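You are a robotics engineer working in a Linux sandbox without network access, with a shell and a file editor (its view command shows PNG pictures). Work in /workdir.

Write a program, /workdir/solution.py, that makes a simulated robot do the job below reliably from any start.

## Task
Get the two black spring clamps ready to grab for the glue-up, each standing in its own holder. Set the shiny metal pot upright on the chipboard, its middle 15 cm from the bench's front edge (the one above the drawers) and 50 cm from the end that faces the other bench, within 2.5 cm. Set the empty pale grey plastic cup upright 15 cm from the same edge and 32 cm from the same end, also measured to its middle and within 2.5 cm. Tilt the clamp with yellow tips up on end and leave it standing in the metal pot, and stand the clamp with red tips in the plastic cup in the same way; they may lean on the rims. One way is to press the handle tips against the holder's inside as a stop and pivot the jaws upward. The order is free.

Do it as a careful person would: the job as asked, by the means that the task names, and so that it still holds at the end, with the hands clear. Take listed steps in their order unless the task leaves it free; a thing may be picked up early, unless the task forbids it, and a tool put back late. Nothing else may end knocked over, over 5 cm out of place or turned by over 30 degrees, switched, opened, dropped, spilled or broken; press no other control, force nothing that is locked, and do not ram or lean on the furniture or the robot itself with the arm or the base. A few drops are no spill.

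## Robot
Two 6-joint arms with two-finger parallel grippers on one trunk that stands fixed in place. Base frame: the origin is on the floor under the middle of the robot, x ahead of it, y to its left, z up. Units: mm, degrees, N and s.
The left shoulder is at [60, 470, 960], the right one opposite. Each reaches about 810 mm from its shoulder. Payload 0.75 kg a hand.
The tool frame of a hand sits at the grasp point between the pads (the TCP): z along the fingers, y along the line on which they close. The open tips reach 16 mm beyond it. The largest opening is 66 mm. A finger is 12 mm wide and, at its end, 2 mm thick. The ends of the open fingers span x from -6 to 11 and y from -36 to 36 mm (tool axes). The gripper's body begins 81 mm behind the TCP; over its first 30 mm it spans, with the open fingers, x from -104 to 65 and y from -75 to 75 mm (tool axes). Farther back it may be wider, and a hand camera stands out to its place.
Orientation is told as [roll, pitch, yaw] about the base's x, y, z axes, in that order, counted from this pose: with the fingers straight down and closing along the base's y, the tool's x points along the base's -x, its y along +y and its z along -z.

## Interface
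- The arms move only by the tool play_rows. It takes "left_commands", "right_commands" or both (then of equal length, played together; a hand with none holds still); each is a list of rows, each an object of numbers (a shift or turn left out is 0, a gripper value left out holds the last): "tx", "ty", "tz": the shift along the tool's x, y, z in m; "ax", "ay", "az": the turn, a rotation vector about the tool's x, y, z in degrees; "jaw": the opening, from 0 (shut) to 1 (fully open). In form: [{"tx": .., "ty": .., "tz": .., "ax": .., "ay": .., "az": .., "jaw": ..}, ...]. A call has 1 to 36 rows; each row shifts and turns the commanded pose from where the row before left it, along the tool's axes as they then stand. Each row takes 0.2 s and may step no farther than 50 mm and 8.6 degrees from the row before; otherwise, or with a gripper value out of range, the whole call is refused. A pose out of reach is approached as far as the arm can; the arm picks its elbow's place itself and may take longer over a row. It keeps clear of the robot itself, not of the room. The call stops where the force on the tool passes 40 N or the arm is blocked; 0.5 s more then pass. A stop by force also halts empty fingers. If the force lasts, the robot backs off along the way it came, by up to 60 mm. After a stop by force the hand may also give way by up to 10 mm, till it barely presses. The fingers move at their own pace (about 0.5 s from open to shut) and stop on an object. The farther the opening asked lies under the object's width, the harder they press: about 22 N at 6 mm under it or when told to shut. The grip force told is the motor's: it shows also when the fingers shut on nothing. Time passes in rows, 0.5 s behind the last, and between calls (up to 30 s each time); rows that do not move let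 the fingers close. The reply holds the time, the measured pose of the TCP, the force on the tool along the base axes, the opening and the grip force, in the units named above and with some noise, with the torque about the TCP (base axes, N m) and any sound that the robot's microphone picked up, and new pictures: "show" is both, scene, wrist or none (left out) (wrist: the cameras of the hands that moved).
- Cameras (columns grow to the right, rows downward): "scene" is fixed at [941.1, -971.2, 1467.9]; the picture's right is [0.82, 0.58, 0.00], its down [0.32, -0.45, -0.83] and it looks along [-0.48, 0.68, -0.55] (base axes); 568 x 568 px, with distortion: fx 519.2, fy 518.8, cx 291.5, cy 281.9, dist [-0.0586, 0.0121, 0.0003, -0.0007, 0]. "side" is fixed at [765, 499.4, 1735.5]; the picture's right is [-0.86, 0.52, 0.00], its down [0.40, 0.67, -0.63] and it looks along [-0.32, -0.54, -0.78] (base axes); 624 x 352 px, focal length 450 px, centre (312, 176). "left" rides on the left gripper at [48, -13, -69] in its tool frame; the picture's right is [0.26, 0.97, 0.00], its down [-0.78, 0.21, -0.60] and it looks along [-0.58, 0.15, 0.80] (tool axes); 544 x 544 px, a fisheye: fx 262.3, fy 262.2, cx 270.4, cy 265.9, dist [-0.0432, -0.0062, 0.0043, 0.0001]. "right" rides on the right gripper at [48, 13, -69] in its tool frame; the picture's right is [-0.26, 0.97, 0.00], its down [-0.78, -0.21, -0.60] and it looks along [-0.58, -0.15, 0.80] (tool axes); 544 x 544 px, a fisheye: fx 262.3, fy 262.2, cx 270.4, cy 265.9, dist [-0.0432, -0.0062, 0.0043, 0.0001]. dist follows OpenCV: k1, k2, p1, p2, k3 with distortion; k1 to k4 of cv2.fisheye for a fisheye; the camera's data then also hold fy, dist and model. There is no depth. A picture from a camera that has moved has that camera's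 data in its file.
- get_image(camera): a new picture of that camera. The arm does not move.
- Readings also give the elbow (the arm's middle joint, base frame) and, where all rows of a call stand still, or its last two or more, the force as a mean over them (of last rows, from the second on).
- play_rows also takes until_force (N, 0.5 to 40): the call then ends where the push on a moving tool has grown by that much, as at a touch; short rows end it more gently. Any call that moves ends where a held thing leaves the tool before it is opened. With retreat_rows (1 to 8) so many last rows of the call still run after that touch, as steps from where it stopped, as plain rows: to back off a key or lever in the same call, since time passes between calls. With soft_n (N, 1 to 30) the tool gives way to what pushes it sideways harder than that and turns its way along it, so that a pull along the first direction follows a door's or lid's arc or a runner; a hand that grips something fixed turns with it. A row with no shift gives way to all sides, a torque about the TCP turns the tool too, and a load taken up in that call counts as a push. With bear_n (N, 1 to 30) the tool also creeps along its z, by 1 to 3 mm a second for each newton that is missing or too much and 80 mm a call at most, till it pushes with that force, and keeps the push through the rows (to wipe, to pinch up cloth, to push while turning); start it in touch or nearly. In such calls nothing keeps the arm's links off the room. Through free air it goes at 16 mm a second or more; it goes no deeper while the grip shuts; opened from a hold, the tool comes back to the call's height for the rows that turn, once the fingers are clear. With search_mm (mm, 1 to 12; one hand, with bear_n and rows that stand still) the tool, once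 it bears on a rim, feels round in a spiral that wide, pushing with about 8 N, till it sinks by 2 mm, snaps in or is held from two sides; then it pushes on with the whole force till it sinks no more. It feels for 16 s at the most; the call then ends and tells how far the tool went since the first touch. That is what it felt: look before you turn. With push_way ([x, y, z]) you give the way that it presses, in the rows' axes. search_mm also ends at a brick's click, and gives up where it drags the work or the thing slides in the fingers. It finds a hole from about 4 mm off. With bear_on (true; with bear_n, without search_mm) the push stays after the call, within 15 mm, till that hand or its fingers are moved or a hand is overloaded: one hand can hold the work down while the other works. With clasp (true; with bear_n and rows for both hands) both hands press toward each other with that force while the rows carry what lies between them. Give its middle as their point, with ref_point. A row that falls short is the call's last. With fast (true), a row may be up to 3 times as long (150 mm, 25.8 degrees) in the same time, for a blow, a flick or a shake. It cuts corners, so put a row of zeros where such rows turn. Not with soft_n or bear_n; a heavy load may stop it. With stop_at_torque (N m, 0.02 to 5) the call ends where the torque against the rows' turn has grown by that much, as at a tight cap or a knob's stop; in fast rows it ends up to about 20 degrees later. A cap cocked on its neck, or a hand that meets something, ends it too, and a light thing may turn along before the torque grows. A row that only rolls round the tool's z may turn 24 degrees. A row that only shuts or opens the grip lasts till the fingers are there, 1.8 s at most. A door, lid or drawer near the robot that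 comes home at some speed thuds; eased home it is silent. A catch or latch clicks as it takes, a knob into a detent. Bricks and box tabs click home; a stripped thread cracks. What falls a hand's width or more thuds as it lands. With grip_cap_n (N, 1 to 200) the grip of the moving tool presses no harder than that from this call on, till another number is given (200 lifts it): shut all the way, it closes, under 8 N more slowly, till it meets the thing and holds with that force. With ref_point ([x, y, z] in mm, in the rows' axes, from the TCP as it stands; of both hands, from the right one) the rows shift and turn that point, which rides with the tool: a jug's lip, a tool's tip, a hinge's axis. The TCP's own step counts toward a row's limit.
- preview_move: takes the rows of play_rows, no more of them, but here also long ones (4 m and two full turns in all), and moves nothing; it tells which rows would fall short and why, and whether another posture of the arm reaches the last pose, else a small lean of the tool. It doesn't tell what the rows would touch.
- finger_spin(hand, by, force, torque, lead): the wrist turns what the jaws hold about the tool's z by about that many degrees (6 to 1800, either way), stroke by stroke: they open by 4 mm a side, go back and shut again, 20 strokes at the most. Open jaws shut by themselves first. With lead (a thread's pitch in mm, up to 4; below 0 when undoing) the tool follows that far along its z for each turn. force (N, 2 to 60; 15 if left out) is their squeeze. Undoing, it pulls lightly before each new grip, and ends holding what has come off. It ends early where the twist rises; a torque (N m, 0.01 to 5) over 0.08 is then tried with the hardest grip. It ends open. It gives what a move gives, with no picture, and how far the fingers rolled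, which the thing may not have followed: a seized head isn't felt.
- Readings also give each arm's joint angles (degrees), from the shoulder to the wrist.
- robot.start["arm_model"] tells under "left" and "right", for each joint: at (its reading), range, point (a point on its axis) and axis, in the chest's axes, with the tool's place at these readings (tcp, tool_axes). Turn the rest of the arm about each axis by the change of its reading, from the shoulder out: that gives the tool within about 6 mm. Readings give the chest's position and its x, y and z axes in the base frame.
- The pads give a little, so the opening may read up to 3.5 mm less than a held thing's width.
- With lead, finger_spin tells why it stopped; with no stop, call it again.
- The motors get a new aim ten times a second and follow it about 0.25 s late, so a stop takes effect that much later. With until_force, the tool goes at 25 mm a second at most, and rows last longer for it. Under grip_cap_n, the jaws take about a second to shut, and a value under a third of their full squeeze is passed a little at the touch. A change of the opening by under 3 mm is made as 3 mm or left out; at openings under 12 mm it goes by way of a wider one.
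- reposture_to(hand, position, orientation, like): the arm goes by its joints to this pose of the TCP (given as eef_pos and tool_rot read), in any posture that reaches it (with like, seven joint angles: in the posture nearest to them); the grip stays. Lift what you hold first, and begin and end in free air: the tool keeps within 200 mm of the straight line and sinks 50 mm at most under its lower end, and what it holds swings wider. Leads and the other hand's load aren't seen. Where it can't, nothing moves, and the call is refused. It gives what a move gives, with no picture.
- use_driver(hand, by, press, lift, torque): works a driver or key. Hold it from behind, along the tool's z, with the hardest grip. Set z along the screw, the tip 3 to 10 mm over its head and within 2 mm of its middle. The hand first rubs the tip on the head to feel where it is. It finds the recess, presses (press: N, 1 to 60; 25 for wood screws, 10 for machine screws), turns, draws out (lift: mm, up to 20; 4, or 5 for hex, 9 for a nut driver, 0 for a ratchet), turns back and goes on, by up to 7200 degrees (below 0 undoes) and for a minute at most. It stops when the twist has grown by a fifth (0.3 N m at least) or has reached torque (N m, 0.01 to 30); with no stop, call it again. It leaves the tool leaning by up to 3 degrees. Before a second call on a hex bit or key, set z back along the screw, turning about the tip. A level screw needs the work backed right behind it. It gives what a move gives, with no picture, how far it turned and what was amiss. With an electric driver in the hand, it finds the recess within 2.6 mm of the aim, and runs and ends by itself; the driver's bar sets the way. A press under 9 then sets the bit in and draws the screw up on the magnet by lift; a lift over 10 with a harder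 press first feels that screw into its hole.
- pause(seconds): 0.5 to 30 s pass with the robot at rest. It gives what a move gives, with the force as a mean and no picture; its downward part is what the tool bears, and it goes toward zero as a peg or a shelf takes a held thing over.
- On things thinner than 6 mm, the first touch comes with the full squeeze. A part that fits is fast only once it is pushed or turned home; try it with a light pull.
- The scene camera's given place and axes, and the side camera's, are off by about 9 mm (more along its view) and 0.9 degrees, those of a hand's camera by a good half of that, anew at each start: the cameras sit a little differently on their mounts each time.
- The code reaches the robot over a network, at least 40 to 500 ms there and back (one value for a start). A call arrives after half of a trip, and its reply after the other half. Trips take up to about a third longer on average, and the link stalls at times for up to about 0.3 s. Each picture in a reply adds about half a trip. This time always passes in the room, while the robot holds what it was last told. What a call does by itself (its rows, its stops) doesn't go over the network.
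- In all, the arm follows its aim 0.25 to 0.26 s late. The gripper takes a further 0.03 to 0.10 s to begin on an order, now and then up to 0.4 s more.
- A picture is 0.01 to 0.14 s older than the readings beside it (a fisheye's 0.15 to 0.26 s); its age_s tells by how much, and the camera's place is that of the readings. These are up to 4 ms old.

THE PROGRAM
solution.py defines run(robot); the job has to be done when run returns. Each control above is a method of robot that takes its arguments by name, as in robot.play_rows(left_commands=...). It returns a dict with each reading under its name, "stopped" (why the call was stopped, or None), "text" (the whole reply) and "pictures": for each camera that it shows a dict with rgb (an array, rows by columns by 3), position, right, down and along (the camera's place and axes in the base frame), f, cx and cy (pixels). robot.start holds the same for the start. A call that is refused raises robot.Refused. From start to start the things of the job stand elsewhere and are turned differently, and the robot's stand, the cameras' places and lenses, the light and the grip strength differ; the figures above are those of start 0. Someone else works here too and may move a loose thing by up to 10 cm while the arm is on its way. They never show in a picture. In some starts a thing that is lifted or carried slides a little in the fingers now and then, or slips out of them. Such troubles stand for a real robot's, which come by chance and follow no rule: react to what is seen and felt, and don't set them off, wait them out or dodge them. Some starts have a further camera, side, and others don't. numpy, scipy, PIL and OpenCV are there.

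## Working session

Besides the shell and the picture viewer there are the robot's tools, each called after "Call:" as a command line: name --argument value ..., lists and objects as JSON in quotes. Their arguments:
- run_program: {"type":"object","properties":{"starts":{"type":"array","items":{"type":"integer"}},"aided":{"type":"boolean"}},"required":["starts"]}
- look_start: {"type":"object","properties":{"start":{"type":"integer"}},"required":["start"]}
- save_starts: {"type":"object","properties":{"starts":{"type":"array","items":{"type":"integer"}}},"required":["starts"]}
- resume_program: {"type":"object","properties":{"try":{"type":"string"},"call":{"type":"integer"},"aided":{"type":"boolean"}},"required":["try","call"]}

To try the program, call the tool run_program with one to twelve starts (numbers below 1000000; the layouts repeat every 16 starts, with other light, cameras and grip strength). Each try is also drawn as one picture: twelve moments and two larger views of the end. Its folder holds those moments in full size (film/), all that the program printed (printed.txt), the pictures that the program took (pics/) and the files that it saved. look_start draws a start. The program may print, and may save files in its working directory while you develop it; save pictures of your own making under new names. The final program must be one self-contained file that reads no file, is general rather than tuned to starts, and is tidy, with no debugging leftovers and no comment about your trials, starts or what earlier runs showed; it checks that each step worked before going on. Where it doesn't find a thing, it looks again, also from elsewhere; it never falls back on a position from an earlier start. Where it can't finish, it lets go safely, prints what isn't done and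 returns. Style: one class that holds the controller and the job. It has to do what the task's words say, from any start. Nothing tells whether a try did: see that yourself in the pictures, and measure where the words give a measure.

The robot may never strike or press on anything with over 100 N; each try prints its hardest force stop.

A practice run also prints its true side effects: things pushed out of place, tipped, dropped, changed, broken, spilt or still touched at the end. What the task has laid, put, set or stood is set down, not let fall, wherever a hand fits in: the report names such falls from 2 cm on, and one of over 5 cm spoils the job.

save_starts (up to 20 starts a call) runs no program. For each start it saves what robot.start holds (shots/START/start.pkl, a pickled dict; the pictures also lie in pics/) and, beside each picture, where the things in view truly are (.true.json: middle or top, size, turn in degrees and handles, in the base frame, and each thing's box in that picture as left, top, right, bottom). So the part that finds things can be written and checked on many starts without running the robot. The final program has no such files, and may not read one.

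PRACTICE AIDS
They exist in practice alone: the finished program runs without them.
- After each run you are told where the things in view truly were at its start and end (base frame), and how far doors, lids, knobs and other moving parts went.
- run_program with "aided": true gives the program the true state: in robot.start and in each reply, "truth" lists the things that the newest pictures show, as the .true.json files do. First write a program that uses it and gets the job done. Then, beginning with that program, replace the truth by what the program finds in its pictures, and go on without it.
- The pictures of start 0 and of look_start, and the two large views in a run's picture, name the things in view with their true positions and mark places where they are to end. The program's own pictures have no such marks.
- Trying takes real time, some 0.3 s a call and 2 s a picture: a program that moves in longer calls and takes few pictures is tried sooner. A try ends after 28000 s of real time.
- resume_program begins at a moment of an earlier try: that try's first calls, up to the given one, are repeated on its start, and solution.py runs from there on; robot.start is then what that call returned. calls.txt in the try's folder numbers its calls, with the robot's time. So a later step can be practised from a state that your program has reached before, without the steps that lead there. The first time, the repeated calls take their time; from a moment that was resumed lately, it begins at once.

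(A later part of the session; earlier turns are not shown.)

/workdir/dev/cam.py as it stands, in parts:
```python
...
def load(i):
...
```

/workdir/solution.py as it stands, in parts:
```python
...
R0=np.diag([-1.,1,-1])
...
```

View /tmp/a.png

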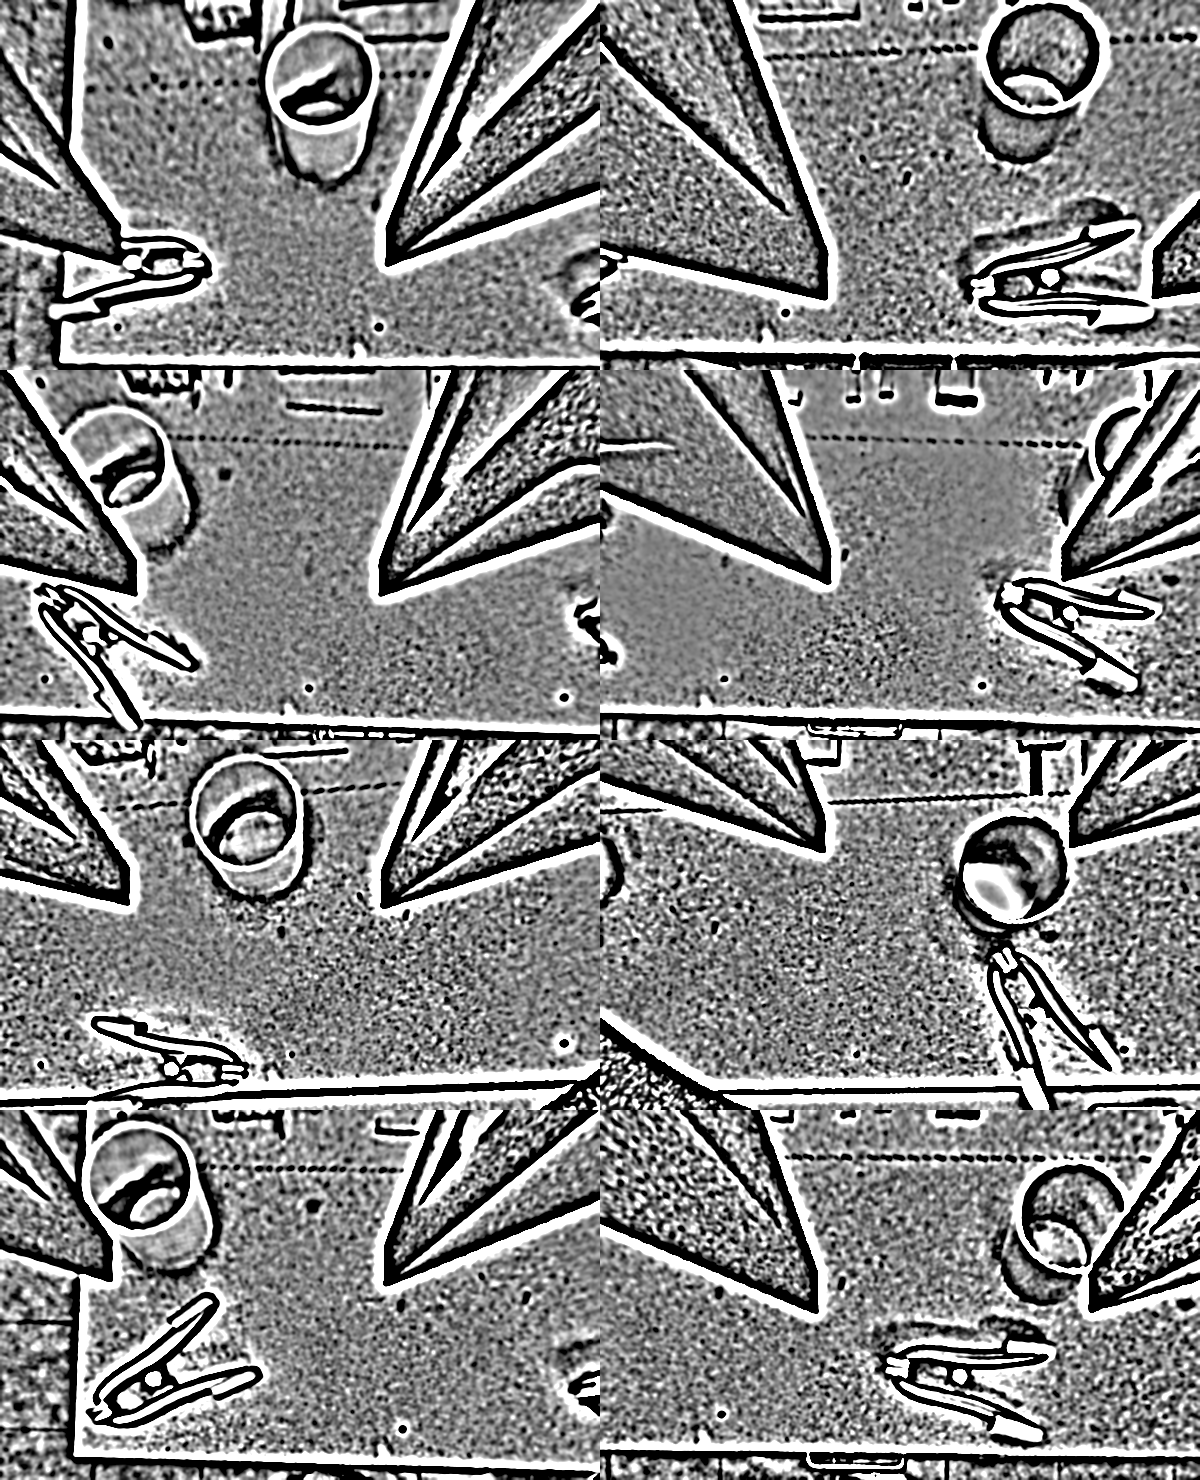

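```bash
cd /workdir; cat > dev/ba.py <<'E'
import numpy as np, cv2
from scipy.spatial.transform import Rotation as Rot
from scipy.optimize import least_squares
Z=860.
class View:
    def __init__(s,p):
        s.rgb=p['rgb']; s.f=np.array([p['f'],p.get('fy',p['f'])]); s.c=np.array([p['cx'],p['cy']])
        s.model=p.get('model'); s.k=np.array(p.get('dist',[0]*5),float)
        s.p0=np.array(p['position'],float)
        U,_,V=np.linalg.svd(np.array([p['right'],p['down'],p['along']],float).T); s.R0=U@V
        s.p=s.p0.copy(); s.R=s.R0.copy()
    def pix(s,c):
        k=s.k
        if s.model=='fisheye':
            r=np.hypot(c[...,0],c[...,1]); th=np.arctan2(r,c[...,2]); t2=th*th
            d=th*(1+t2*(k[0]+t2*(k[1]+t2*(k[2]+t2*k[3]))))/np.maximum(r,1e-9)
            xy=c[...,:2]*d[...,None]; xy[th>1.35]=9
        else:
            zz=np.maximum(c[...,2],1e-3); x,y=np.clip(c[...,0]/zz,-1.5,1.5),np.clip(c[...,1]/zz,-1.5,1.5)
            r2=x*x+y*y; g=1+k[0]*r2+k[1]*r2**2+k[4]*r2**3
            xy=np.stack([x*g+2*k[2]*x*y+k[3]*(r2+2*x*x), y*g+k[2]*(r2+2*y*y)+2*k[3]*x*y],-1)
        return xy*s.f+s.c
    def project(s,P): return s.pix((np.asarray(P,float)-s.p)@s.R)
    def rays(s,uv):
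        uv=np.asarray(uv,float).reshape(-1,1,2); K=np.array([[s.f[0],0,s.c[0]],[0,s.f[1],s.c[1]],[0,0,1]])
        if s.model=='fisheye': xy=cv2.fisheye.undistortPoints(uv,K,s.k)
        else: xy=cv2.undistortPoints(uv,K,s.k)
        d=np.c_[xy.reshape(-1,2),np.ones(len(uv))]; return d/np.linalg.norm(d,axis=1,keepdims=True)
    def ground(s,uv,z=Z):
        d=s.rays(uv)@s.R.T; return s.p+d*((z-s.p[2])/d[:,2])[:,None]
    def grid(s,box,sc,z=Z):
        X,Y=np.meshgrid(np.arange(box[0],box[1],1/sc),np.arange(box[2],box[3],1/sc),indexing='ij')
        return s.project(np.stack([X,Y,np.full_like(X,z)],-1)).astype(np.float32)
    def ortho(s,box,sc=1,z=Z,img=None):
        uv=s.grid(box,sc,z); return cv2.remap(s.rgb if img is None else img,uv,None,cv2.INTER_CUBIC)
    def delta(s): return (s.p-s.p0).round(1), np.degrees(Rot.from_matrix(s.R@s.R0.T).as_rotvec()).round(2)
def boardmask(rgb):
    f=cv2.GaussianBlur(rgb,(0,0),1.2).astype(np.float32); r,g,b=f[...,0],f[...,1],f[...,2]
    return (r>90)&(g>0.68*r)&(b<0.88*g)&(b>0.3*g)
def texture(v,box):
    m=cv2.erode(boardmask(v.rgb).astype(np.uint8),np.ones((7,7),np.uint8)).astype(np.float32)
    g=np.log(v.rgb[...,2].astype(np.float32)+v.rgb[...,1]*.5+10)
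    uv=v.grid(box,1)
    g=cv2.remap(g,uv,None,cv2.INTER_CUBIC); m=(cv2.remap(m,uv,None,cv2.INTER_LINEAR)>.99).astype(np.float32)
    sm=lambda s:cv2.GaussianBlur(g*m,(0,0),s)/(cv2.GaussianBlur(m,(0,0),s)+1e-4)
    h=(sm(1.0)-sm(4))*m
    n=np.sqrt(cv2.GaussianBlur(h*h,(0,0),8)/(cv2.GaussianBlur(m,(0,0),8)+1e-4))+.002
    return h/n,m
def match(A,B,box,rad,half=22,step=30,thr=.25):
    (a,ma),(b,mb)=A,B; out=[]
    for i in range(half+rad,a.shape[0]-half-rad,step):
        for j in range(half+rad,a.shape[1]-half-rad,step):
            if ma[i-half:i+half,j-half:j+half].mean()<.7 or mb[i-half:i+half,j-half:j+half].mean()<.6: continue
            r=cv2.matchTemplate(b[i-half-rad:i+half+rad,j-half-rad:j+half+rad],a[i-half:i+half,j-half:j+half],cv2.TM_CCOEFF_NORMED)
            _,mx,_,(q,p)=cv2.minMaxLoc(r)
            if mx<thr or not(0<p<2*rad and 0<q<2*rad): continue
            r2=r.copy(); r2[max(p-3,0):p+4,max(q-3,0):q+4]=-1
            if r2.max()>.8*mx: continue
            dp=.5*(r[p-1,q]-r[p+1,q])/(r[p-1,q]-2*mx+r[p+1,q]); dq=.5*(r[p,q-1]-r[p,q+1])/(r[p,q-1]-2*mx+r[p,q+1])
            out.append([box[0]+i-.5,box[2]+j-.5,p+dp-rad,q+dq-rad,mx])
    return np.array(out).reshape(-1,5)
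def adjust(views,box,rads=(40,10,5),sp=5.,sr=3.,verbose=True,pairs=None):
    for rad in rads:
        tx=[texture(v,box) for v in views]; obs=[]
        for i in range(len(views)):
            for j in range(i+1,len(views)):
                m=match(tx[i],tx[j],box,rad)
                if len(m)<3: continue
                A=np.c_[m[:,:2],np.full(len(m),Z)]; B=A.copy(); B[:,:2]+=m[:,2:4]
                obs.append((i,j,(A-views[i].p)@views[i].R,(B-views[j].p)@views[j].R))
        def poses(x):
            x=x.reshape(-1,6); Rs=Rot.from_rotvec(np.radians(x[:,3:])).as_matrix()
            return [(v.p0+d[:3],Q@v.R0) for v,d,Q in zip(views,x,Rs)]
        def res(x,prior=True):
            P=poses(x); out=[]
            for i,j,a,b in obs:
                da=a@P[i][1].T; db=b@P[j][1].T; ha=Z-P[i][0][2]; hb=Z-P[j][0][2]
                out.append(((P[i][0]+da*(ha/da[:,2:]))-(P[j][0]+db*(hb/db[:,2:])))[:,:2].ravel()/.7*(hs/(ha+hb) if False else 1))
            if prior: out.append((x.reshape(-1,6)/[sp,sp,sp,sr,sr,sr]).ravel())
            return np.concatenate(out)
        x=np.concatenate([np.r_[v.p-v.p0,np.degrees(Rot.from_matrix(v.R@v.R0.T).as_rotvec())] for v in views])
        for fs in ((10,3,1.5) if rad>15 else (1.5,)):
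            x=least_squares(res,x,loss='cauchy',f_scale=fs,max_nfev=30).x
        for v,(p,R) in zip(views,poses(x)): v.p,v.R=p,R
        r=np.linalg.norm(res(x,False).reshape(-1,2),axis=1)*.7
        if verbose: print(rad,len(r),'median',np.median(r).round(2),'inl',(r<1.5).mean().round(2),[sum(len(o[2]) for o in obs if k in o[:2]) for k in range(len(views))])
E
time python3 -c "
import sys; sys.path.insert(0,'dev')
from ba import *
import pickle
from PIL import Image
L=pickle.load(open('runs/002_start5/log.pkl','rb'))
ids=[0,4,7,8,9,10,11,12,14]
V=[View(L[i]['pictures']['right']) for i in ids]+[View(L[0]['pictures'][c]) for c in('left','side','scene')]
box=(190,600,-700,450)
adjust(V,box)
for v in V: print(v.p0,*v.delta())
pickle.dump(V,open('/tmp/V.pkl','wb'))
"
```

```text
Traceback (most recent call last):
  File "<string>", line 10, in <module>
    adjust(V,box)
    ~~~~~~^^^^^^^
  File "/workdir/dev/ba.py", line 67, in adjust
    m=match(tx[i],tx[j],box,rad)
  File "/workdir/dev/ba.py", line 54, in match
    r=cv2.matchTemplate(b[i-half-rad:i+half+rad,j-half-rad:j+half+rad],a[i-half:i+half,j-half:j+half],cv2.TM_CCOEFF_NORMED)
cv2.error: OpenCV(4.12.0) /io/opencv/modules/imgproc/src/templmatch.cpp:1168: error: (-215:Assertion failed) (depth == CV_8U || depth == CV_32F) && type == _templ.type() && _img.dims() <= 2 in function 'matchTemplate'


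real	0m2.887s
user	0m1.877s
sys	0m0.586s
```

```bash
cd /workdir; sed -i 's/g=np.log(v.rgb\[...,2\].astype(np.float32)+v.rgb\[...,1\]\*.5+10)/g=np.log(v.rgb[...,2]+v.rgb[...,1]*.5+10).astype(np.float32)/' dev/ba.py
time python3 -c "
import sys; sys.path.insert(0,'dev')
from ba import *
import pickle
from PIL import Image
L=pickle.load(open('runs/002_start5/log.pkl','rb'))
ids=[0,4,7,8,9,10,11,12,14]
V=[View(L[i]['pictures']['right']) for i in ids]+[View(L[0]['pictures'][c]) for c in('left','side','scene')]
box=(190,600,-700,450)
adjust(V,box)
for v in V: print(v.p0,*v.delta())
pickle.dump(V,open('/tmp/V.pkl','wb'))
ims=[]
for k in (1,3,4):
    o=V[k].ortho((260,460,-460,-260),2.5,873); ims.append(o)
Image.fromarray(np.hstack(ims)).save('/tmp/a.png')
"
```

```text
40 4665 median 0.0 inl 1.0 [904, 926, 692, 662, 586, 642, 907, 660, 915, 331, 1062, 1043]Traceback (most recent call last):
  File "<string>", line 10, in <module>
    adjust(V,box)
    ~~~~~~^^^^^^^
  File "/workdir/dev/ba.py", line 85, in adjust
    r=np.linalg.norm(res(x,False).reshape(-1,2),axis=1)*.7
                     ~~~^^^^^^^^^
  File "/workdir/dev/ba.py", line 80, in res
    return np.concatenate(out)
           ~~~~~~~~~~~~~~^^^^^
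ValueError: need at least one array to concatenate

real	0m16.497s
user	0m27.525s
sys	0m0.544s
```

```bash
cd /workdir; python3 - <<'E'
s=open('dev/ba.py').read()
s=s.replace("out.append(((P[i][0]+da*(ha/da[:,2:]))-(P[j][0]+db*(hb/db[:,2:])))[:,:2].ravel()/.7*(hs/(ha+hb) if False else 1))",
"""ga=P[i][0]+da*(ha/da[:,2:]); gb=P[j][0]+db*(hb/db[:,2:])
                if a[0]@a[0]/views[i].f[0]**2>b[0]@b[0]/views[j].f[0]**2: q=gb-P[i][0]; d=da; f=views[i].f[0]
                else: q=ga-P[j][0]; d=db; f=views[j].f[0]
                out.append(((q/np.linalg.norm(q,axis=1,keepdims=True)-d/np.linalg.norm(d,axis=1,keepdims=True))*f/.7).ravel())""")
s=s.replace("res(x,False).reshape(-1,2)","res(x,False).reshape(-1,3)")
s=s.replace("x=least_squares(res,x,loss='cauchy',f_scale=fs,max_nfev=30).x","""for it in range(6):
                e=np.linalg.norm(res(x,False).reshape(-1,3),axis=1); w=np.r_[np.repeat(1/np.sqrt(1+(e/fs)**2),3),np.ones(len(x))]
                r0=res(x); J=np.stack([(res(x+1e-3*np.eye(len(x))[k])-r0)/1e-3 for k in range(len(x))],1)*w[:,None]
                x=x-np.linalg.solve(J.T@J,J.T@(r0*w))""")
open('dev/ba.py','w').write(s)
E
export OMP_NUM_THREADS=1 OPENBLAS_NUM_THREADS=1
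time python3 -c "
import sys; sys.path.insert(0,'dev')
from ba import *
import pickle
from PIL import Image
L=pickle.load(open('runs/002_start5/log.pkl','rb'))
ids=[0,4,7,8,9,10,11,12,14]
V=[View(L[i]['pictures']['right']) for i in ids]+[View(L[0]['pictures'][c]) for c in('left','side','scene')]
box=(190,600,-700,450)
adjust(V,box)
for v in V: print(v.p0,*v.delta())
pickle.dump(V,open('/tmp/V.pkl','wb'))
ims=[]
for k in (1,3,4):
    o=V[k].ortho((260,460,-460,-260),2.5,873); ims.append(o)
Image.fromarray(np.hstack(ims)).save('/tmp/a.png')
"
```

```text
40 4665 median 0.11 inl 0.98 [904, 926, 692, 662, 586, 642, 907, 660, 915, 331, 1062, 1043]
10 5349 median 0.06 inl 1.0 [1112, 1000, 756, 735, 686, 721, 1013, 722, 925, 444, 1358, 1226]
5 5021 median 0.06 inl 1.0 [1066, 951, 705, 673, 614, 662, 891, 678, 915, 425, 1256, 1206]
[ 229.1  -77.7 1175.7] [  3.6  -0.1 -11.7] [-1.72 -1.23  2.24]
[ 282.5 -361.  1117.8] [  2.9  -2.7 -10.1] [-1.1  -0.18  2.46]
[ 328.6 -362.6 1084.4] [ -2.7  -2.2 -11.1] [ 0.14 -0.01  2.3 ]
[ 332.4 -362.  1048. ] [ -2.7  -2.6 -11.2] [0.19 0.   2.37]
[ 331.3 -361.9 1017.5] [ -2.8  -3.  -11.3] [ 0.22 -0.01  2.42]
[ 332.1 -362.7 1055.7] [ -3.4  -2.4 -11.4] [0.24 0.04 2.32]
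[ 427.1 -149.  1077.1] [ -3.8  -5.1 -13.2] [-1.27  0.75  2.4 ]
[ 430.  -147.1 1023.9] [ -2.1  -1.5 -13.2] [-0.28 -0.45  2.25]
[ 388.  -146.4 1114.7] [  4.3  -1.1 -11. ] [-1.47 -0.57  2.31]
[ 217.2  102.3 1173.6] [ 6.5 18.9  7. ] [ 0.37  1.57 -1.71]
[ 857.6  187.6 1871.2] [-1.3  7.8  5.1] [-0.59  0.17 -0.09]
[  745.6 -1011.7  1453.7] [ 1.4 -6.  -0.3] [-0.37 -0.28  0.6 ]
real	0m15.228s
user	0m14.482s
sys	0m0.668s
```

View /tmp/a.png

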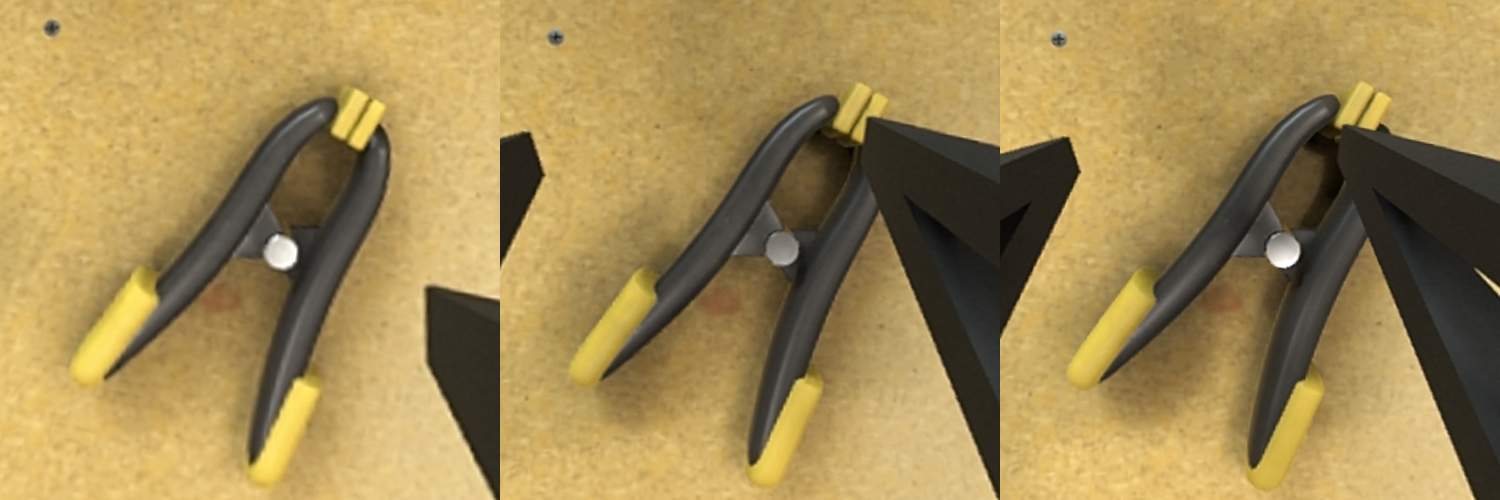

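```bash
cd /workdir; cat > dev/ctl.py <<'E'
import numpy as np, pickle, os
from scipy.spatial.transform import Rotation as Rot
R0=np.diag([-1.,1,-1])
def rot(rpy): return Rot.from_euler('xyz',rpy,degrees=True).as_matrix()@R0
def rv(v): return Rot.from_rotvec(np.radians(np.asarray(v,float))).as_matrix()
def vec(R): return np.degrees(Rot.from_matrix(R).as_rotvec())
def unit(v): v=np.asarray(v,float); return v/np.linalg.norm(v)
def axang(a,deg):
    t=np.radians(deg); K=np.array([[0,-a[2],a[1]],[a[2],0,-a[0]],[-a[1],a[0],0]])
    return np.eye(3)+np.sin(t)*K+(1-np.cos(t))*K@K
class Arm:
    def __init__(s,start,h):
        m=start['arm_model'][h]; s.idx=[0,1,3,4,5,6]
        C=np.array(start['chest axes'],float).T; o=np.array(start['chest position'],float)
        s.at=np.array(m['at'])[s.idx]; s.lim=np.array(m['range'])[s.idx]
        s.pt=np.array(m['point'])[s.idx]@C.T+o; s.ax=np.array([unit(a) for a in np.array(m['axis'])[s.idx]@C.T])
        s.tcp=C@np.array(m['tcp'])+o; U,_,V=np.linalg.svd(C@np.array(m['tool_axes']).T); s.R=U@V
    def fk(s,q,full=False):
        R=np.eye(3); t=np.zeros(3); P=[];A=[]
        for i in range(6):
            P.append(R@s.pt[i]+t); A.append(R@s.ax[i])
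            Q=axang(s.ax[i],q[i]-s.at[i]); t=t+R@(s.pt[i]-Q@s.pt[i]); R=R@Q
        p=R@s.tcp+t
        return (p,R@s.R,np.array(P),np.array(A)) if full else (p,R@s.R)
    def ik(s,p,R,q):
        q=np.array(q,float)
        for it in range(40):
            pc,Rc,P,A=s.fk(q,True); e=np.r_[p-pc,200*np.radians(vec(R@Rc.T))]
            if np.linalg.norm(e)<.3: return q
            J=np.r_[np.cross(A,pc-P).T,200*A.T]
            d=np.degrees(np.linalg.solve(J.T@J+25*np.eye(6),J.T@e)); q+=d*min(1,20/np.abs(d).max())
        return None
class C:
    def __init__(s,robot,model=None):
        s.r=robot; s.last=robot.start; s.log=[robot.start]
        s.cmd={h:s.pose(h) for h in('left','right')}
        m=robot.start if 'arm_model' in robot.start else model
        s.arm={h:Arm(m,h) for h in('left','right')} if m else None
    def q(s,h): return np.array(s.last[h+'_joint angles'])[[0,1,3,4,5,6]]
    def pose(s,h): return np.array(s.last[h+'_eef_pos'],float), rot(s.last[h+'_tool_rot'])
    def ok(s,h,p,R):
        p0,Ra=s.cmd[h]; w=vec(Ra.T@R); q=s.q(h); A=s.arm[h]
        for t in np.linspace(0,1,8)[1:]:
            q=A.ik(p0+(np.array(p)-p0)*t,Ra@rv(w*t),q)
            if q is None or (q<A.lim[:,0]+2).any() or (q>A.lim[:,1]-2).any(): return False
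        return True
    def move(s,h,p,R,jaw=None,step=25,astep=7,show='none',still=0,quiet=False,**kw):
        p0,Ra=s.cmd[h]; p=np.array(p,float)
        w=vec(Ra.T@R)
        n=int(min(36-still,max(1,np.ceil(np.linalg.norm(p-p0)/step),np.ceil(np.linalg.norm(w)/astep))))
        rows=[]; Rc=Ra
        for i in range(n):
            t=Rc.T@(p-p0)/n/1000; a=w/n
            row=dict(tx=t[0],ty=t[1],tz=t[2],ax=a[0],ay=a[1],az=a[2])
            if jaw is not None: row['jaw']=jaw
            rows.append({k:float(v) for k,v in row.items()}); Rc=Rc@rv(a)
        rows+=[{'tx':0.0}]*still
        s.last=s.r.play_rows(**{h+'_commands':rows},show=show,**kw); s.cmd[h]=(p,R)
        pm,Rm=s.pose(h)
        extra=[l for l in s.last['text'].split('\n') if not l.startswith(('left_','right_','chest','time','left joints','right joints'))]
        if not quiet: print(len(s.log),h[0],'cmd',p.round(0),'err',(pm-p).round(1),vec(Rm@R.T).round(1),'F',s.last[h+'_wrist_force'],'w',s.last[h+'_grip_width'],s.last[h+'_finger_force'],'q',s.q(h).round(0),extra or '')
        if s.last['stopped'] or any('out of reach' in l for l in extra): s.cmd[h]=(pm,Rm)
        s.log.append(s.last); return s.last
    def save(s): pickle.dump(s.log,open('log.pkl','wb'))
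    def truth(s,name):
        for L in s.log[::-1]:
            for t in L.get('truth',[]):
                n={'oil pot':'pot','mixing cup':'cup','chipboard outfeed':'board'}.get(t['name'],t['name'])
                if n=='spring clamp': n='yellow' if t['centre'][1]<s.split else 'red'
                if n==name: return t
    split=-10
E
cat > solution.py <<'E'
import sys; sys.path.insert(0,'/workdir/dev')
from ctl import *
def run(robot):
    c=C(robot)
    for h,names in (('left',('red','cup')),('right',('pot',))):
      for n in names:
        t=np.array(c.truth(n)['centre'],float); t[2]=872 if n=='red' else 900
        views=[(0,30,0),(0,0,0),(0,-25,0),(30,10,0),(-30,10,0),(0,30,70),(0,-15,70),(0,30,-70),(0,-15,-70),(0,-10,-130),(0,-10,130),(45,20,0),(-45,20,0)]
        if n!='red': views=views[:5]
        for rpy in views:
            R=rot(rpy); sy=-1 if h=='left' else 1
            d=R@unit([-.62,-.12*sy,.78]); cam=t-d*170; p=cam-R@np.array([48,13*sy,-69])
            if p[2]<(935 if n=='red' else 960): p[2]=935 if n=='red' else 960
            up=c.cmd[h][0].copy(); up[2]=max(up[2],1020)
            if not c.ok(h,p,R): print('skip',rpy); continue
            c.move(h,p,R,show='wrist',still=2)
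      c.move(h,c.cmd[h][0]+[0,0,80],rot([0,0,0]))
      c.move(h,[280,250 if h=='left' else -250,1100],rot([0,0,0]),show='both',still=2)
    c.save()
E
```

```text
(no output)
```

Call:
run_program --starts '[3]' --aided true

```text
start 3: the program ran to its end; ended at 62 s after 24 calls; force stops 0; side effects: none; picture: runs/003_start3/film.png
truly, at the start (base frame, mm): oil pot middle [386.0, -322.0, 890.0], turned -172.0 degrees; chipboard outfeed top [335.0, -155.0, 860.0], turned 90.0 degrees; mixing cup middle [423.0, 102.0, 890.0], turned 121.0 degrees; spring clamp middle [246.0, -337.0, 873.0], turned 29.0 degrees; spring clamp middle [240.0, 196.0, 872.0], turned -95.0 degrees; short lattice strip middle [522.0, 63.0, 862.0], turned 88.0 degrees; short lattice strip middle [576.0, -260.0, 867.0], turned 90.0 degrees; short lattice strip middle [563.0, 73.0, 862.0], turned 94.0 degrees; short lattice strip middle [611.0, -260.0, 867.0], turned 90.0 degrees; short lattice strip middle [645.0, -260.0, 867.0], turned 90.0 degrees; short lattice strip middle [604.0, 64.0, 862.0], turned 94.0 degrees; sanding block middle [580.0, 245.0, 875.0], turned -174.0 degrees; pencil middle [566.0, -496.0, 864.0], turned 152.0 degrees; pencil middle [621.0, 165.0, 864.0], turned 174.0 degrees; glue brush middle [615.0, 200.0, 865.0], turned 178.0 degrees; long lattice strip middle [680.0, -243.0, 867.0], turned 180.0 degrees
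truly, at the end (base frame, mm): oil pot middle [386.0, -322.0, 890.0], turned -172.0 degrees; chipboard outfeed top [335.0, -155.0, 860.0], turned 90.0 degrees; mixing cup middle [423.0, 102.0, 890.0], turned 121.0 degrees; spring clamp middle [246.0, -337.0, 873.0], turned 29.0 degrees; spring clamp middle [240.0, 196.0, 872.0], turned -95.0 degrees; sanding block middle [580.0, 245.0, 875.0], turned -174.0 degrees; short lattice strip middle [576.0, -260.0, 867.0], turned 90.0 degrees; short lattice strip middle [522.0, 63.0, 862.0], turned 88.0 degrees; glue brush middle [615.0, 200.0, 865.0], turned 178.0 degrees; short lattice strip middle [611.0, -260.0, 867.0], turned 90.0 degrees; glue dish middle [610.0, 335.0, 879.0], turned 90.0 degrees; short lattice strip middle [563.0, 73.0, 862.0], turned 94.0 degrees; pencil middle [621.0, 165.0, 864.0], turned 174.0 degrees; short lattice strip middle [645.0, -260.0, 867.0], turned 90.0 degrees; pencil middle [566.0, -496.0, 864.0], turned 152.0 degrees; short lattice strip middle [604.0, 64.0, 862.0], turned 94.0 degrees
truly, parts that move: top bench drawer slides from 0 (shut) to 380 (open) mm: 0 at the start, 0 to 0 on the way, 0 at the end
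l cmd [241. 177. 955.] err [-1.1  1.4  3.1] [-0.7 -0.6  0.2] F [-9.6, 9.1, -2.7] w 66.0 0.1 q [ 43.  -7. 124.  34.  55.  94.] 
7 l cmd [222. 126. 935.] err [0.5 2.  3.9] [-0.8 -0.3  0. ] F [-4.7, 15.7, -3.0] w 66.0 0.2 q [ 70.  14.  96. -10.  81. 142.] 
8 l cmd [227. 210. 955.] err [ 1.3 -1.5  1.9] [-0.9 -0.4  0.6] F [2.4, -2.5, 1.2] w 66.0 0.1 q [60. 13. 98. -5. 98. -9.] 
9 l cmd [209. 261. 935.] err [ 0.2 -0.7 -1.5] [0.2 0.2 0.1] F [7.0, -11.3, 0.8] w 66.0 0.0 q [ 51. -22. 139.   6.  50. -22.] 
10 l cmd [278. 252. 935.] err [-2.3  1.   1.8] [-1.  -0.6  0.2] F [-10.7, 6.8, -3.1] w 66.0 0.0 q [ 38.  -6. 121.  12.  64. -97.] 
skip (0, -10, 130)
11 l cmd [200. 146. 935.] err [-0.9  1.2  3.2] [-0.7 -0.3 -0.5] F [-7.3, 16.9, -1.0] w 66.0 0.1 q [ 68.  34.  76.  -3. 118.  59.] 
12 l cmd [203. 235. 938.] err [ 1.4 -1.1 -0.3] [-0.4  0.1 -0.2] F [12.1, -8.0, -5.2] w 66.0 0.1 q [ 26. -14. 144.  59.  60.  -3.] 
skip (0, 30, 0)
13 l cmd [366.  95. 963.] err [0.5 3.8 4.6] [-0.9 -0.   0.3] F [-12.8, 16.0, -5.5] w 66.0 0.1 q [50. 25. 72.  1. 82. 50.] 
14 l cmd [345.  95. 960.] err [-0.3  1.1 -9.2] [1.  0.7 0.3] F [10.0, -16.7, -0.5] w 66.0 0.1 q [ 62.  17.  92. -25.  62.  72.] 
skip (30, 10, 0)
15 l cmd [377. 127. 967.] err [-2.5  0.8  3.9] [-0.4 -0.1  0.1] F [-12.7, 8.6, -3.1] w 66.0 0.1 q [35. 15. 93. 34. 65. 25.] 
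16 l cmd [ 377.  127. 1047.] err [-0.5  1.9  3.4] [-1.2 -0.   0.3] F [-13.6, 15.7, -9.4] w 66.0 0.2 q [47. 21. 63.  1. 95. 47.] 
17 l cmd [ 280.  250. 1100.] err [-0.2 -2.7 -3.5] [-0.1  0.5  0.2] F [10.4, -12.1, 5.8] w 66.0 0.0 q [45. -8. 92.  0. 96. 45.] 
18 r cmd [ 368. -315.  983.] err [-0.2 -0.4  2. ] [ 0.2 -0.6 -0.2] F [-9.2, -2.6, 0.6] w 66.0 0.0 q [ 21.  17.  87.  11. 104.  21.] 
19 r cmd [ 329. -315.  963.] err [ 0.7 -0.4 -4.4] [-0.2  0.9 -0.1] F [13.6, 4.5, 2.4] w 66.0 0.1 q [ 30.  -5. 116.   0.  70.  30.] 
20 r cmd [ 308. -315.  960.] err [ 0.2 -1.  -1.2] [-0.3  0.6 -0.3] F [8.8, 7.8, 1.6] w 66.0 0.0 q [ 43. -20. 134. -22.  50.  55.] 
21 r cmd [ 340. -347.  967.] err [-2.3  0.4  1.3] [ 0.3 -0.2 -0.1] F [-11.8, 0.9, -3.0] w 66.0 0.1 q [  4.  -5. 119.  32.  75.  -4.] 
22 r cmd [ 339. -284.  960.] err [-0.5 -1.1  1.2] [ 0.6 -0.1  0.1] F [-10.1, -11.0, -2.9] w 66.0 0.0 q [ 43.  15.  94. -15.  97.  42.] 
23 r cmd [ 339. -284. 1040.] err [-0.7  1.2 -5.4] [-0.8  0.7  0.2] F [11.6, 8.7, 4.4] w 66.0 0.1 q [34. -4. 99. -0. 86. 34.] 
24 r cmd [ 280. -250. 1100.] err [ 0.  -0.9 -8. ] [-0.9  0.7  0.2] F [1.9, -0.5, -8.6] w 66.0 0.0 q [45. -8. 93. -0. 96. 45.]
```

```bash
cd /workdir; export OMP_NUM_THREADS=1 OPENBLAS_NUM_THREADS=1
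time python3 -c "
import sys; sys.path.insert(0,'dev')
from ba import *
import pickle
from PIL import Image
L=pickle.load(open('runs/003_start3/log.pkl','rb'))
V=[];names=[]
for i,l in enumerate(L):
    for c,p in l['pictures'].items():
        if c=='scene' and i>0: continue
        V.append(View(p)); names.append((i,c))
box=(140,560,-600,450)
adjust(V,box,rads=(40,6),sp=8)
for v,n in zip(V,names): print(n,v.p0,*v.delta())
pickle.dump((V,names),open('/tmp/V3.pkl','wb'))
ims=[cv2.resize(v.rgb,(330,330),interpolation=cv2.INTER_AREA) for v,n in zip(V,names) if 1<=n[0]<=12]
Image.fromarray(np.vstack([np.hstack(ims[i:i+4]) for i in (0,4,8)])).save('/tmp/a.png')
"
```

```text
40 10170 median 0.19 inl 0.95 [1041, 1007, 1269, 1077, 599, 623, 384, 717, 730, 773, 495, 1036, 699, 584, 831, 833, 888, 667, 1164, 1133, 628, 430, 415, 920, 334, 1063]
6 13884 median 0.13 inl 0.99 [1610, 1338, 1643, 1960, 784, 857, 726, 966, 1040, 906, 609, 1377, 1245, 652, 1048, 1092, 1010, 880, 1428, 1504, 770, 594, 586, 1345, 463, 1335]
(0, 'scene') [  165.3 -1162.5  1253.8] [10.6 -2.   3.7] [-0.3  -0.04 -0.04]
(0, 'right') [ 288.3 -235.1 1177.2] [-2.5 -3.9  0.9] [ 1.75 -0.09 -0.71]
(0, 'left') [ 236.8   45.  1175.3] [ 1.8  3.7 -4. ] [ 3.15  1.16 -2.01]
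(0, 'side') [1259.7 -769.8 1814.7] [ 3.7  4.2 -1.2] [-0.25  0.04  0.94]
(1, 'left') [ 215.9  173.4 1033.7] [-0.3  2.1 -1.8] [ 0.95  2.02 -2.64]
(2, 'left') [ 134.6  175.2 1001.4] [ 1.9  3.2 -3.7] [ 3.32  1.08 -1.81]
(3, 'left') [ 88.  174.8 975.2] [ 7.3  3.7 -3.1] [ 4.43 -0.58 -0.12]
(4, 'left') [ 152.7  115.9 1000.6] [2.8 3.3 0.4] [ 3.12  2.01 -1.51]
(5, 'left') [ 158.   245.7 1011.6] [-2.  -1.4 -4. ] [ 1.04  0.92 -2.82]
(6, 'left') [ 247.9  169.1 1042.6] [-6.6  0.3 -6.2] [ 1.05  1.4  -3.07]
(7, 'left') [212.2  64.8 994.3] [-0.9  6.9 -4.2] [ 3.38  1.94 -1.08]
(8, 'left') [ 212.8  212.  1040.7] [ 1.4 -1.6 -0.4] [ 2.25  2.   -1.56]
(9, 'left') [174.3 315.7 988.5] [-0.8 -3.2 -2.4] [ 2.27  0.77 -1.82]
(10, 'left') [302.1 307.8 996.2] [-6.3 -4.8 -2.5] [ 0.75  1.69 -2.11]
(11, 'left') [166.4  90.5 992.6] [3.8 2.3 2. ] [ 2.86  2.61 -1.2 ]
(12, 'left') [ 179.5  275.3 1008.7] [-2.2 -4.  -2.2] [-0.69  0.16 -2.7 ]
(13, 'left') [ 318.2   86.9 1037.4] [ 0.9  4.1 -3.2] [ 2.75  1.58 -1.93]
(14, 'left') [271.8  82.4 994.1] [ 3.8  4.8 -3.7] [ 4.12  0.87 -0.36]
(15, 'left') [ 338.3  152.4 1044.4] [-1.5  0.8 -4.2] [ 1.2   0.8  -2.89]
(17, 'left') [ 232.   235.  1166.2] [-1.1  2.  -2.5] [ 2.55  1.79 -1.96]
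(18, 'right') [ 359.2 -302.5 1069.8] [-1.9 -3.2 -1.2] [ 1.06 -0.37 -1.23]
(19, 'right') [ 281.8 -302.3 1029.4] [-2.2 -3.   0.5] [ 1.68 -0.27 -1.14]
(20, 'right') [ 234.3 -302.4 1002.7] [-3.4 -3.3  1.1] [ 2.12 -0.01 -0.68]
(21, 'right') [ 300.6 -370.9 1042.5] [-0.7 -3.6 -0.1] [ 1.07 -0.1  -1.52]
(22, 'right') [ 299.1 -239.8 1023.6] [-3.  -3.4 -0.5] [ 1.65 -0.43 -0.77]
(24, 'right') [ 231.6 -237.  1162.2] [-2.5 -4.3  1. ] [ 1.77  0.06 -0.76]
real	0m55.445s
user	0m53.214s
sys	0m1.836s
```

View /tmp/a.png

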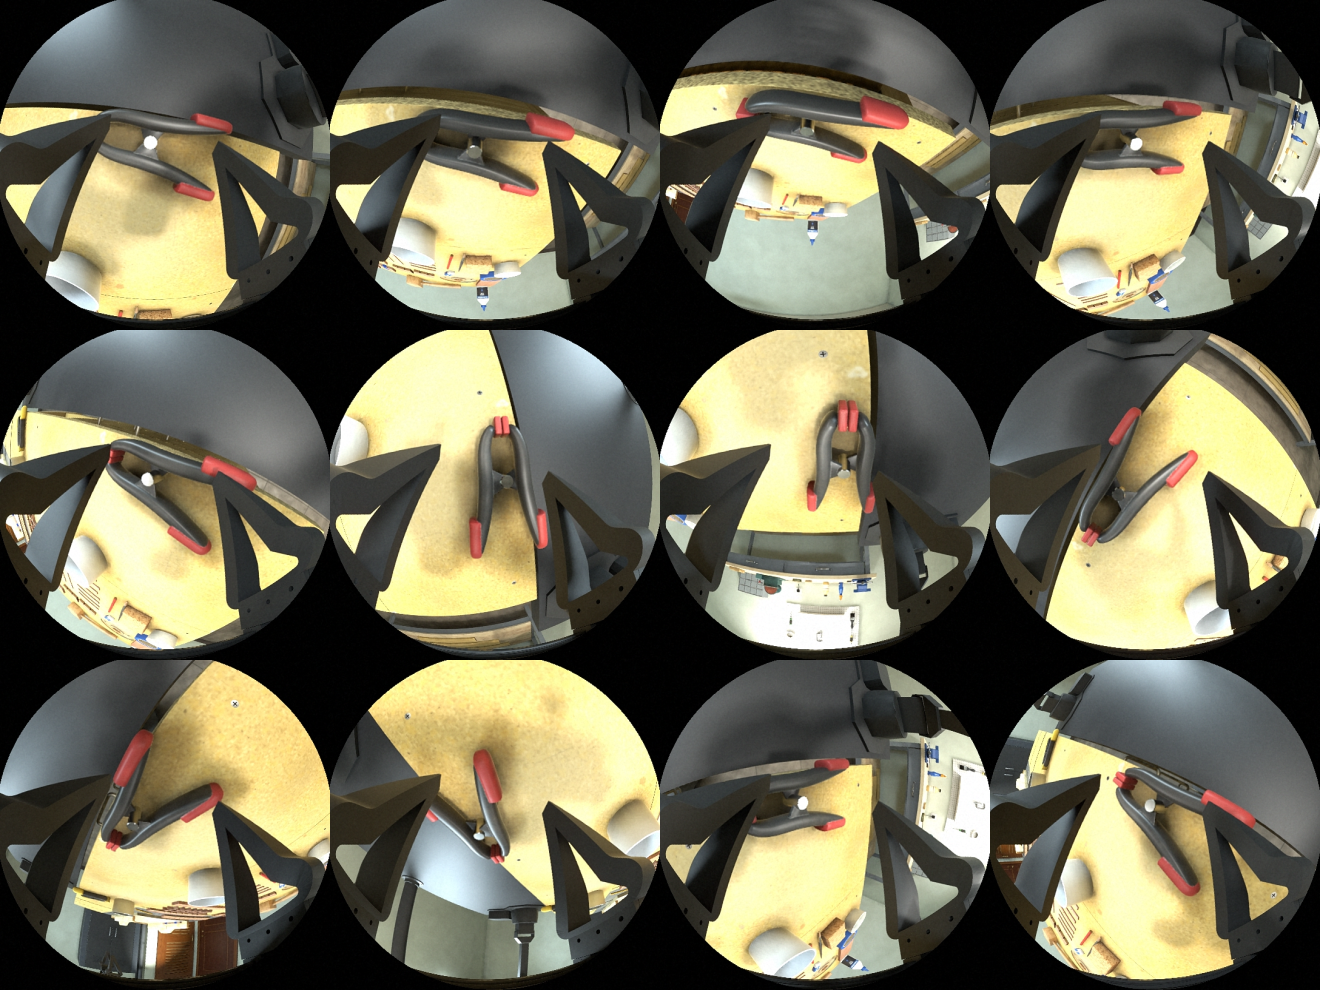

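```bash
cd /workdir; export OMP_NUM_THREADS=1 OPENBLAS_NUM_THREADS=1
cat > /tmp/h.py <<'E'
import sys; sys.path.insert(0,'dev')
from ba import *
import pickle
from PIL import Image
V,names=pickle.load(open('/tmp/V3.pkl','rb'))
def red(rgb):
    f=rgb.astype(float); return (f[...,0]>1.5*f[...,1])&(f[...,0]>70)
vs=[v for v,n in zip(V,names) if 1<=n[0]<=12]
xs=np.arange(160,300,.5); ys=np.arange(100,290,.5); zs=np.arange(856,892,1.)
P=np.stack(np.meshgrid(xs,ys,zs,indexing='ij'),-1).reshape(len(xs),-1,3)
nb=np.zeros(P.shape[:2]); nr=nb.copy()
for v in vs:
    uv=v.project(P).astype(np.float32); f=v.rgb.astype(np.float32)
    yel=np.clip(((f[...,1]-f[...,2])/(f[...,0]+20)-.04)/.12,0,1)*(f[...,0]>90)*(f[...,1]>.65*f[...,0])
    nb+=cv2.remap(yel.astype(np.float32),uv,None,cv2.INTER_LINEAR)
    nr+=cv2.remap(red(v.rgb).astype(np.float32),uv,None,cv2.INTER_LINEAR)
nb=nb.reshape(len(xs),len(ys),len(zs)); nr=nr.reshape(nb.shape)
np.savez('/tmp/hull.npz',nb=nb.astype('f2'),nr=nr.astype('f2'))
ims=[]
for z in (864,872,880):
    k=int(z-856); ims.append(np.dstack([nr[...,k]/12*255,255*np.exp(-nb[...,k])*.6,255*np.exp(-nb[...,k])*.6]).astype(np.uint8))
im=np.hstack(ims); Image.fromarray(im).save('/tmp/a.png')
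from scipy import ndimage as nd
lab,n=nd.label((nr>=7.5)&(nb<1))
for i in range(1,n+1):
    idx=np.argwhere(lab==i)
    if len(idx)>200:
        q=idx*[.5,.5,1]+[160,100,856]; print(len(idx),q.min(0),q.max(0),q.mean(0).round(1))
E
python3 /tmp/h.py
```

```text
60854 [168. 224. 856.] [182.5 279.  891. ] [174.6 250.1 874.4]
1354 [197. 120. 866.] [208.  137.5 883. ] [202.2 130.9 877.2]
27604 [242. 220. 859.] [261.5 269.  889. ] [253.1 244.7 876.2]
```

View /tmp/a.png

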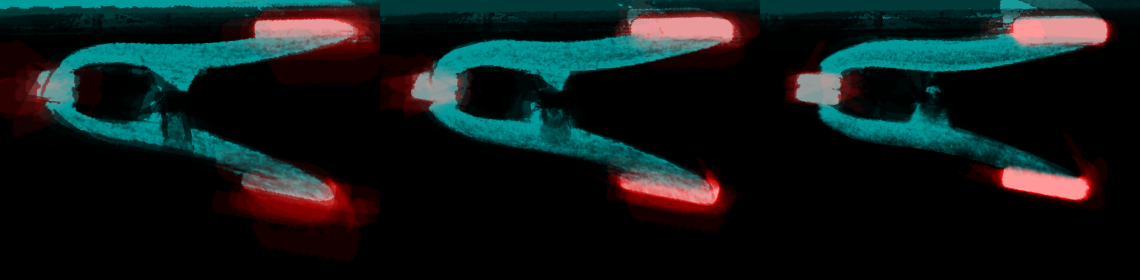

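```bash
cd /workdir; export OMP_NUM_THREADS=1 OPENBLAS_NUM_THREADS=1
cat > /tmp/h.py <<'E'
import sys; sys.path.insert(0,'dev')
from ba import *
import pickle
from PIL import Image
V,names=pickle.load(open('/tmp/V3.pkl','rb'))
D=dict(zip(names,V)); rows=[]
for c,ks in (((423,102),[(13,'left'),(15,'left'),(0,'left')]),((386,-322),[(18,'right'),(21,'right'),(0,'right')])):
    r=[]
    for k in ks:
        o=D[k].ortho((c[0]-60,c[0]+60,c[1]-60,c[1]+60),3.5,920).copy()
        for a in range(0,360,10):
            for rr in (45,42): o[int(210+3.5*rr*np.cos(np.radians(a))),int(210+3.5*rr*np.sin(np.radians(a)))]=(255,0,0)
        r.append(o)
    rows.append(np.hstack(r))
Image.fromarray(np.vstack(rows)).save('/tmp/a.png')
E
python3 /tmp/h.py
```

```text
(no output)
```

View /tmp/a.png

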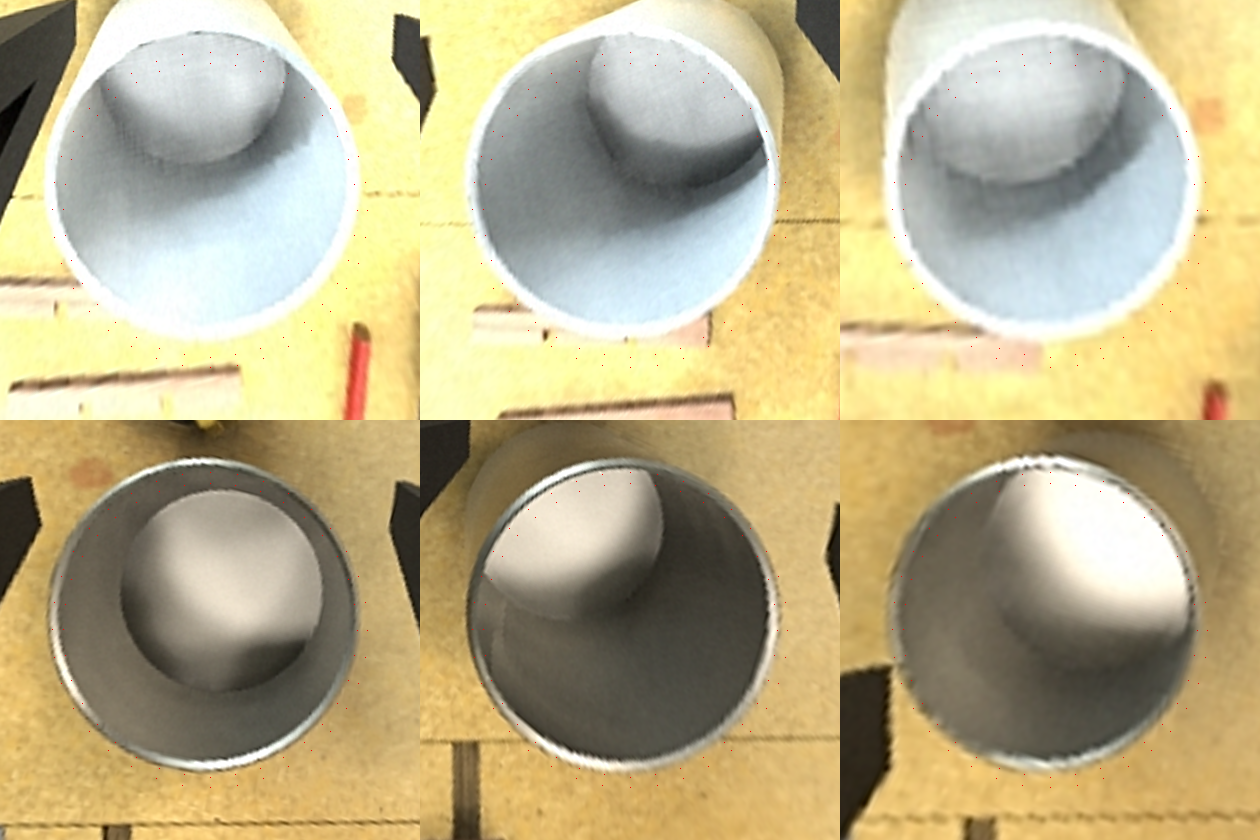

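```bash
cd /workdir; cat >> dev/ctl.py <<'E'
def clamp_frame(t):
    a=np.radians(t['yaw']); u=np.array([np.cos(a),np.sin(a),0]); v=np.array([-u[1],u[0],0])
    c=np.array(t['centre'],float); s=np.sign((np.array(t['handles'][0])-c)@v)
    return c+8*u+s*23.5*v,u
def tool(z,y):
    z=unit(z); y=unit(y-(y@z)*z); return np.c_[np.cross(y,z),y,z]
UP=np.array([0,0,1.])
E
cat > solution.py <<'E'
import sys; sys.path.insert(0,'/workdir/dev')
from ctl import *
def run(robot):
    c=C(robot); h='right'
    o,a=clamp_frame(c.truth('yellow')); pot=np.array(c.truth('pot')['centre'],float)
    th=np.radians(35); R=tool(-UP*np.cos(th)-a*np.sin(th),np.cross(a,UP)); g=o+a*12; g[2]=878
    print(R[:,0]@a)
    c.move(h,g+[0,0,90],R,still=2,show='wrist')
    c.move(h,g+[0,0,35],R,still=2,show='wrist')
    c.move(h,g,R,step=8,still=2,show='both')
    c.move(h,g,R,jaw=0,still=5,show='both')
    c.move(h,g+[0,0,130],R,still=2,show='both'); print(c.truth('yellow'))
    Q=rv(np.cross(a,UP)*90); best=None
    for yaw in range(-180,180,15):
        Rr=rv([0,0,yaw])@Q@R; p=np.r_[pot[:2],920+100+25]
        if c.ok(h,p,Rr):
            q=c.arm[h].ik(p,Rr,c.q(h)); print(yaw,q.round(0))
            cost=abs(q[4]-80)
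            if best is None or cost<best[0]: best=(cost,p,Rr)
    _,p,Rr=best
    c.move(h,p,Rr,still=2,show='both',astep=5); print(c.truth('yellow'))
    c.save()
E
```

```text
(no output)
```

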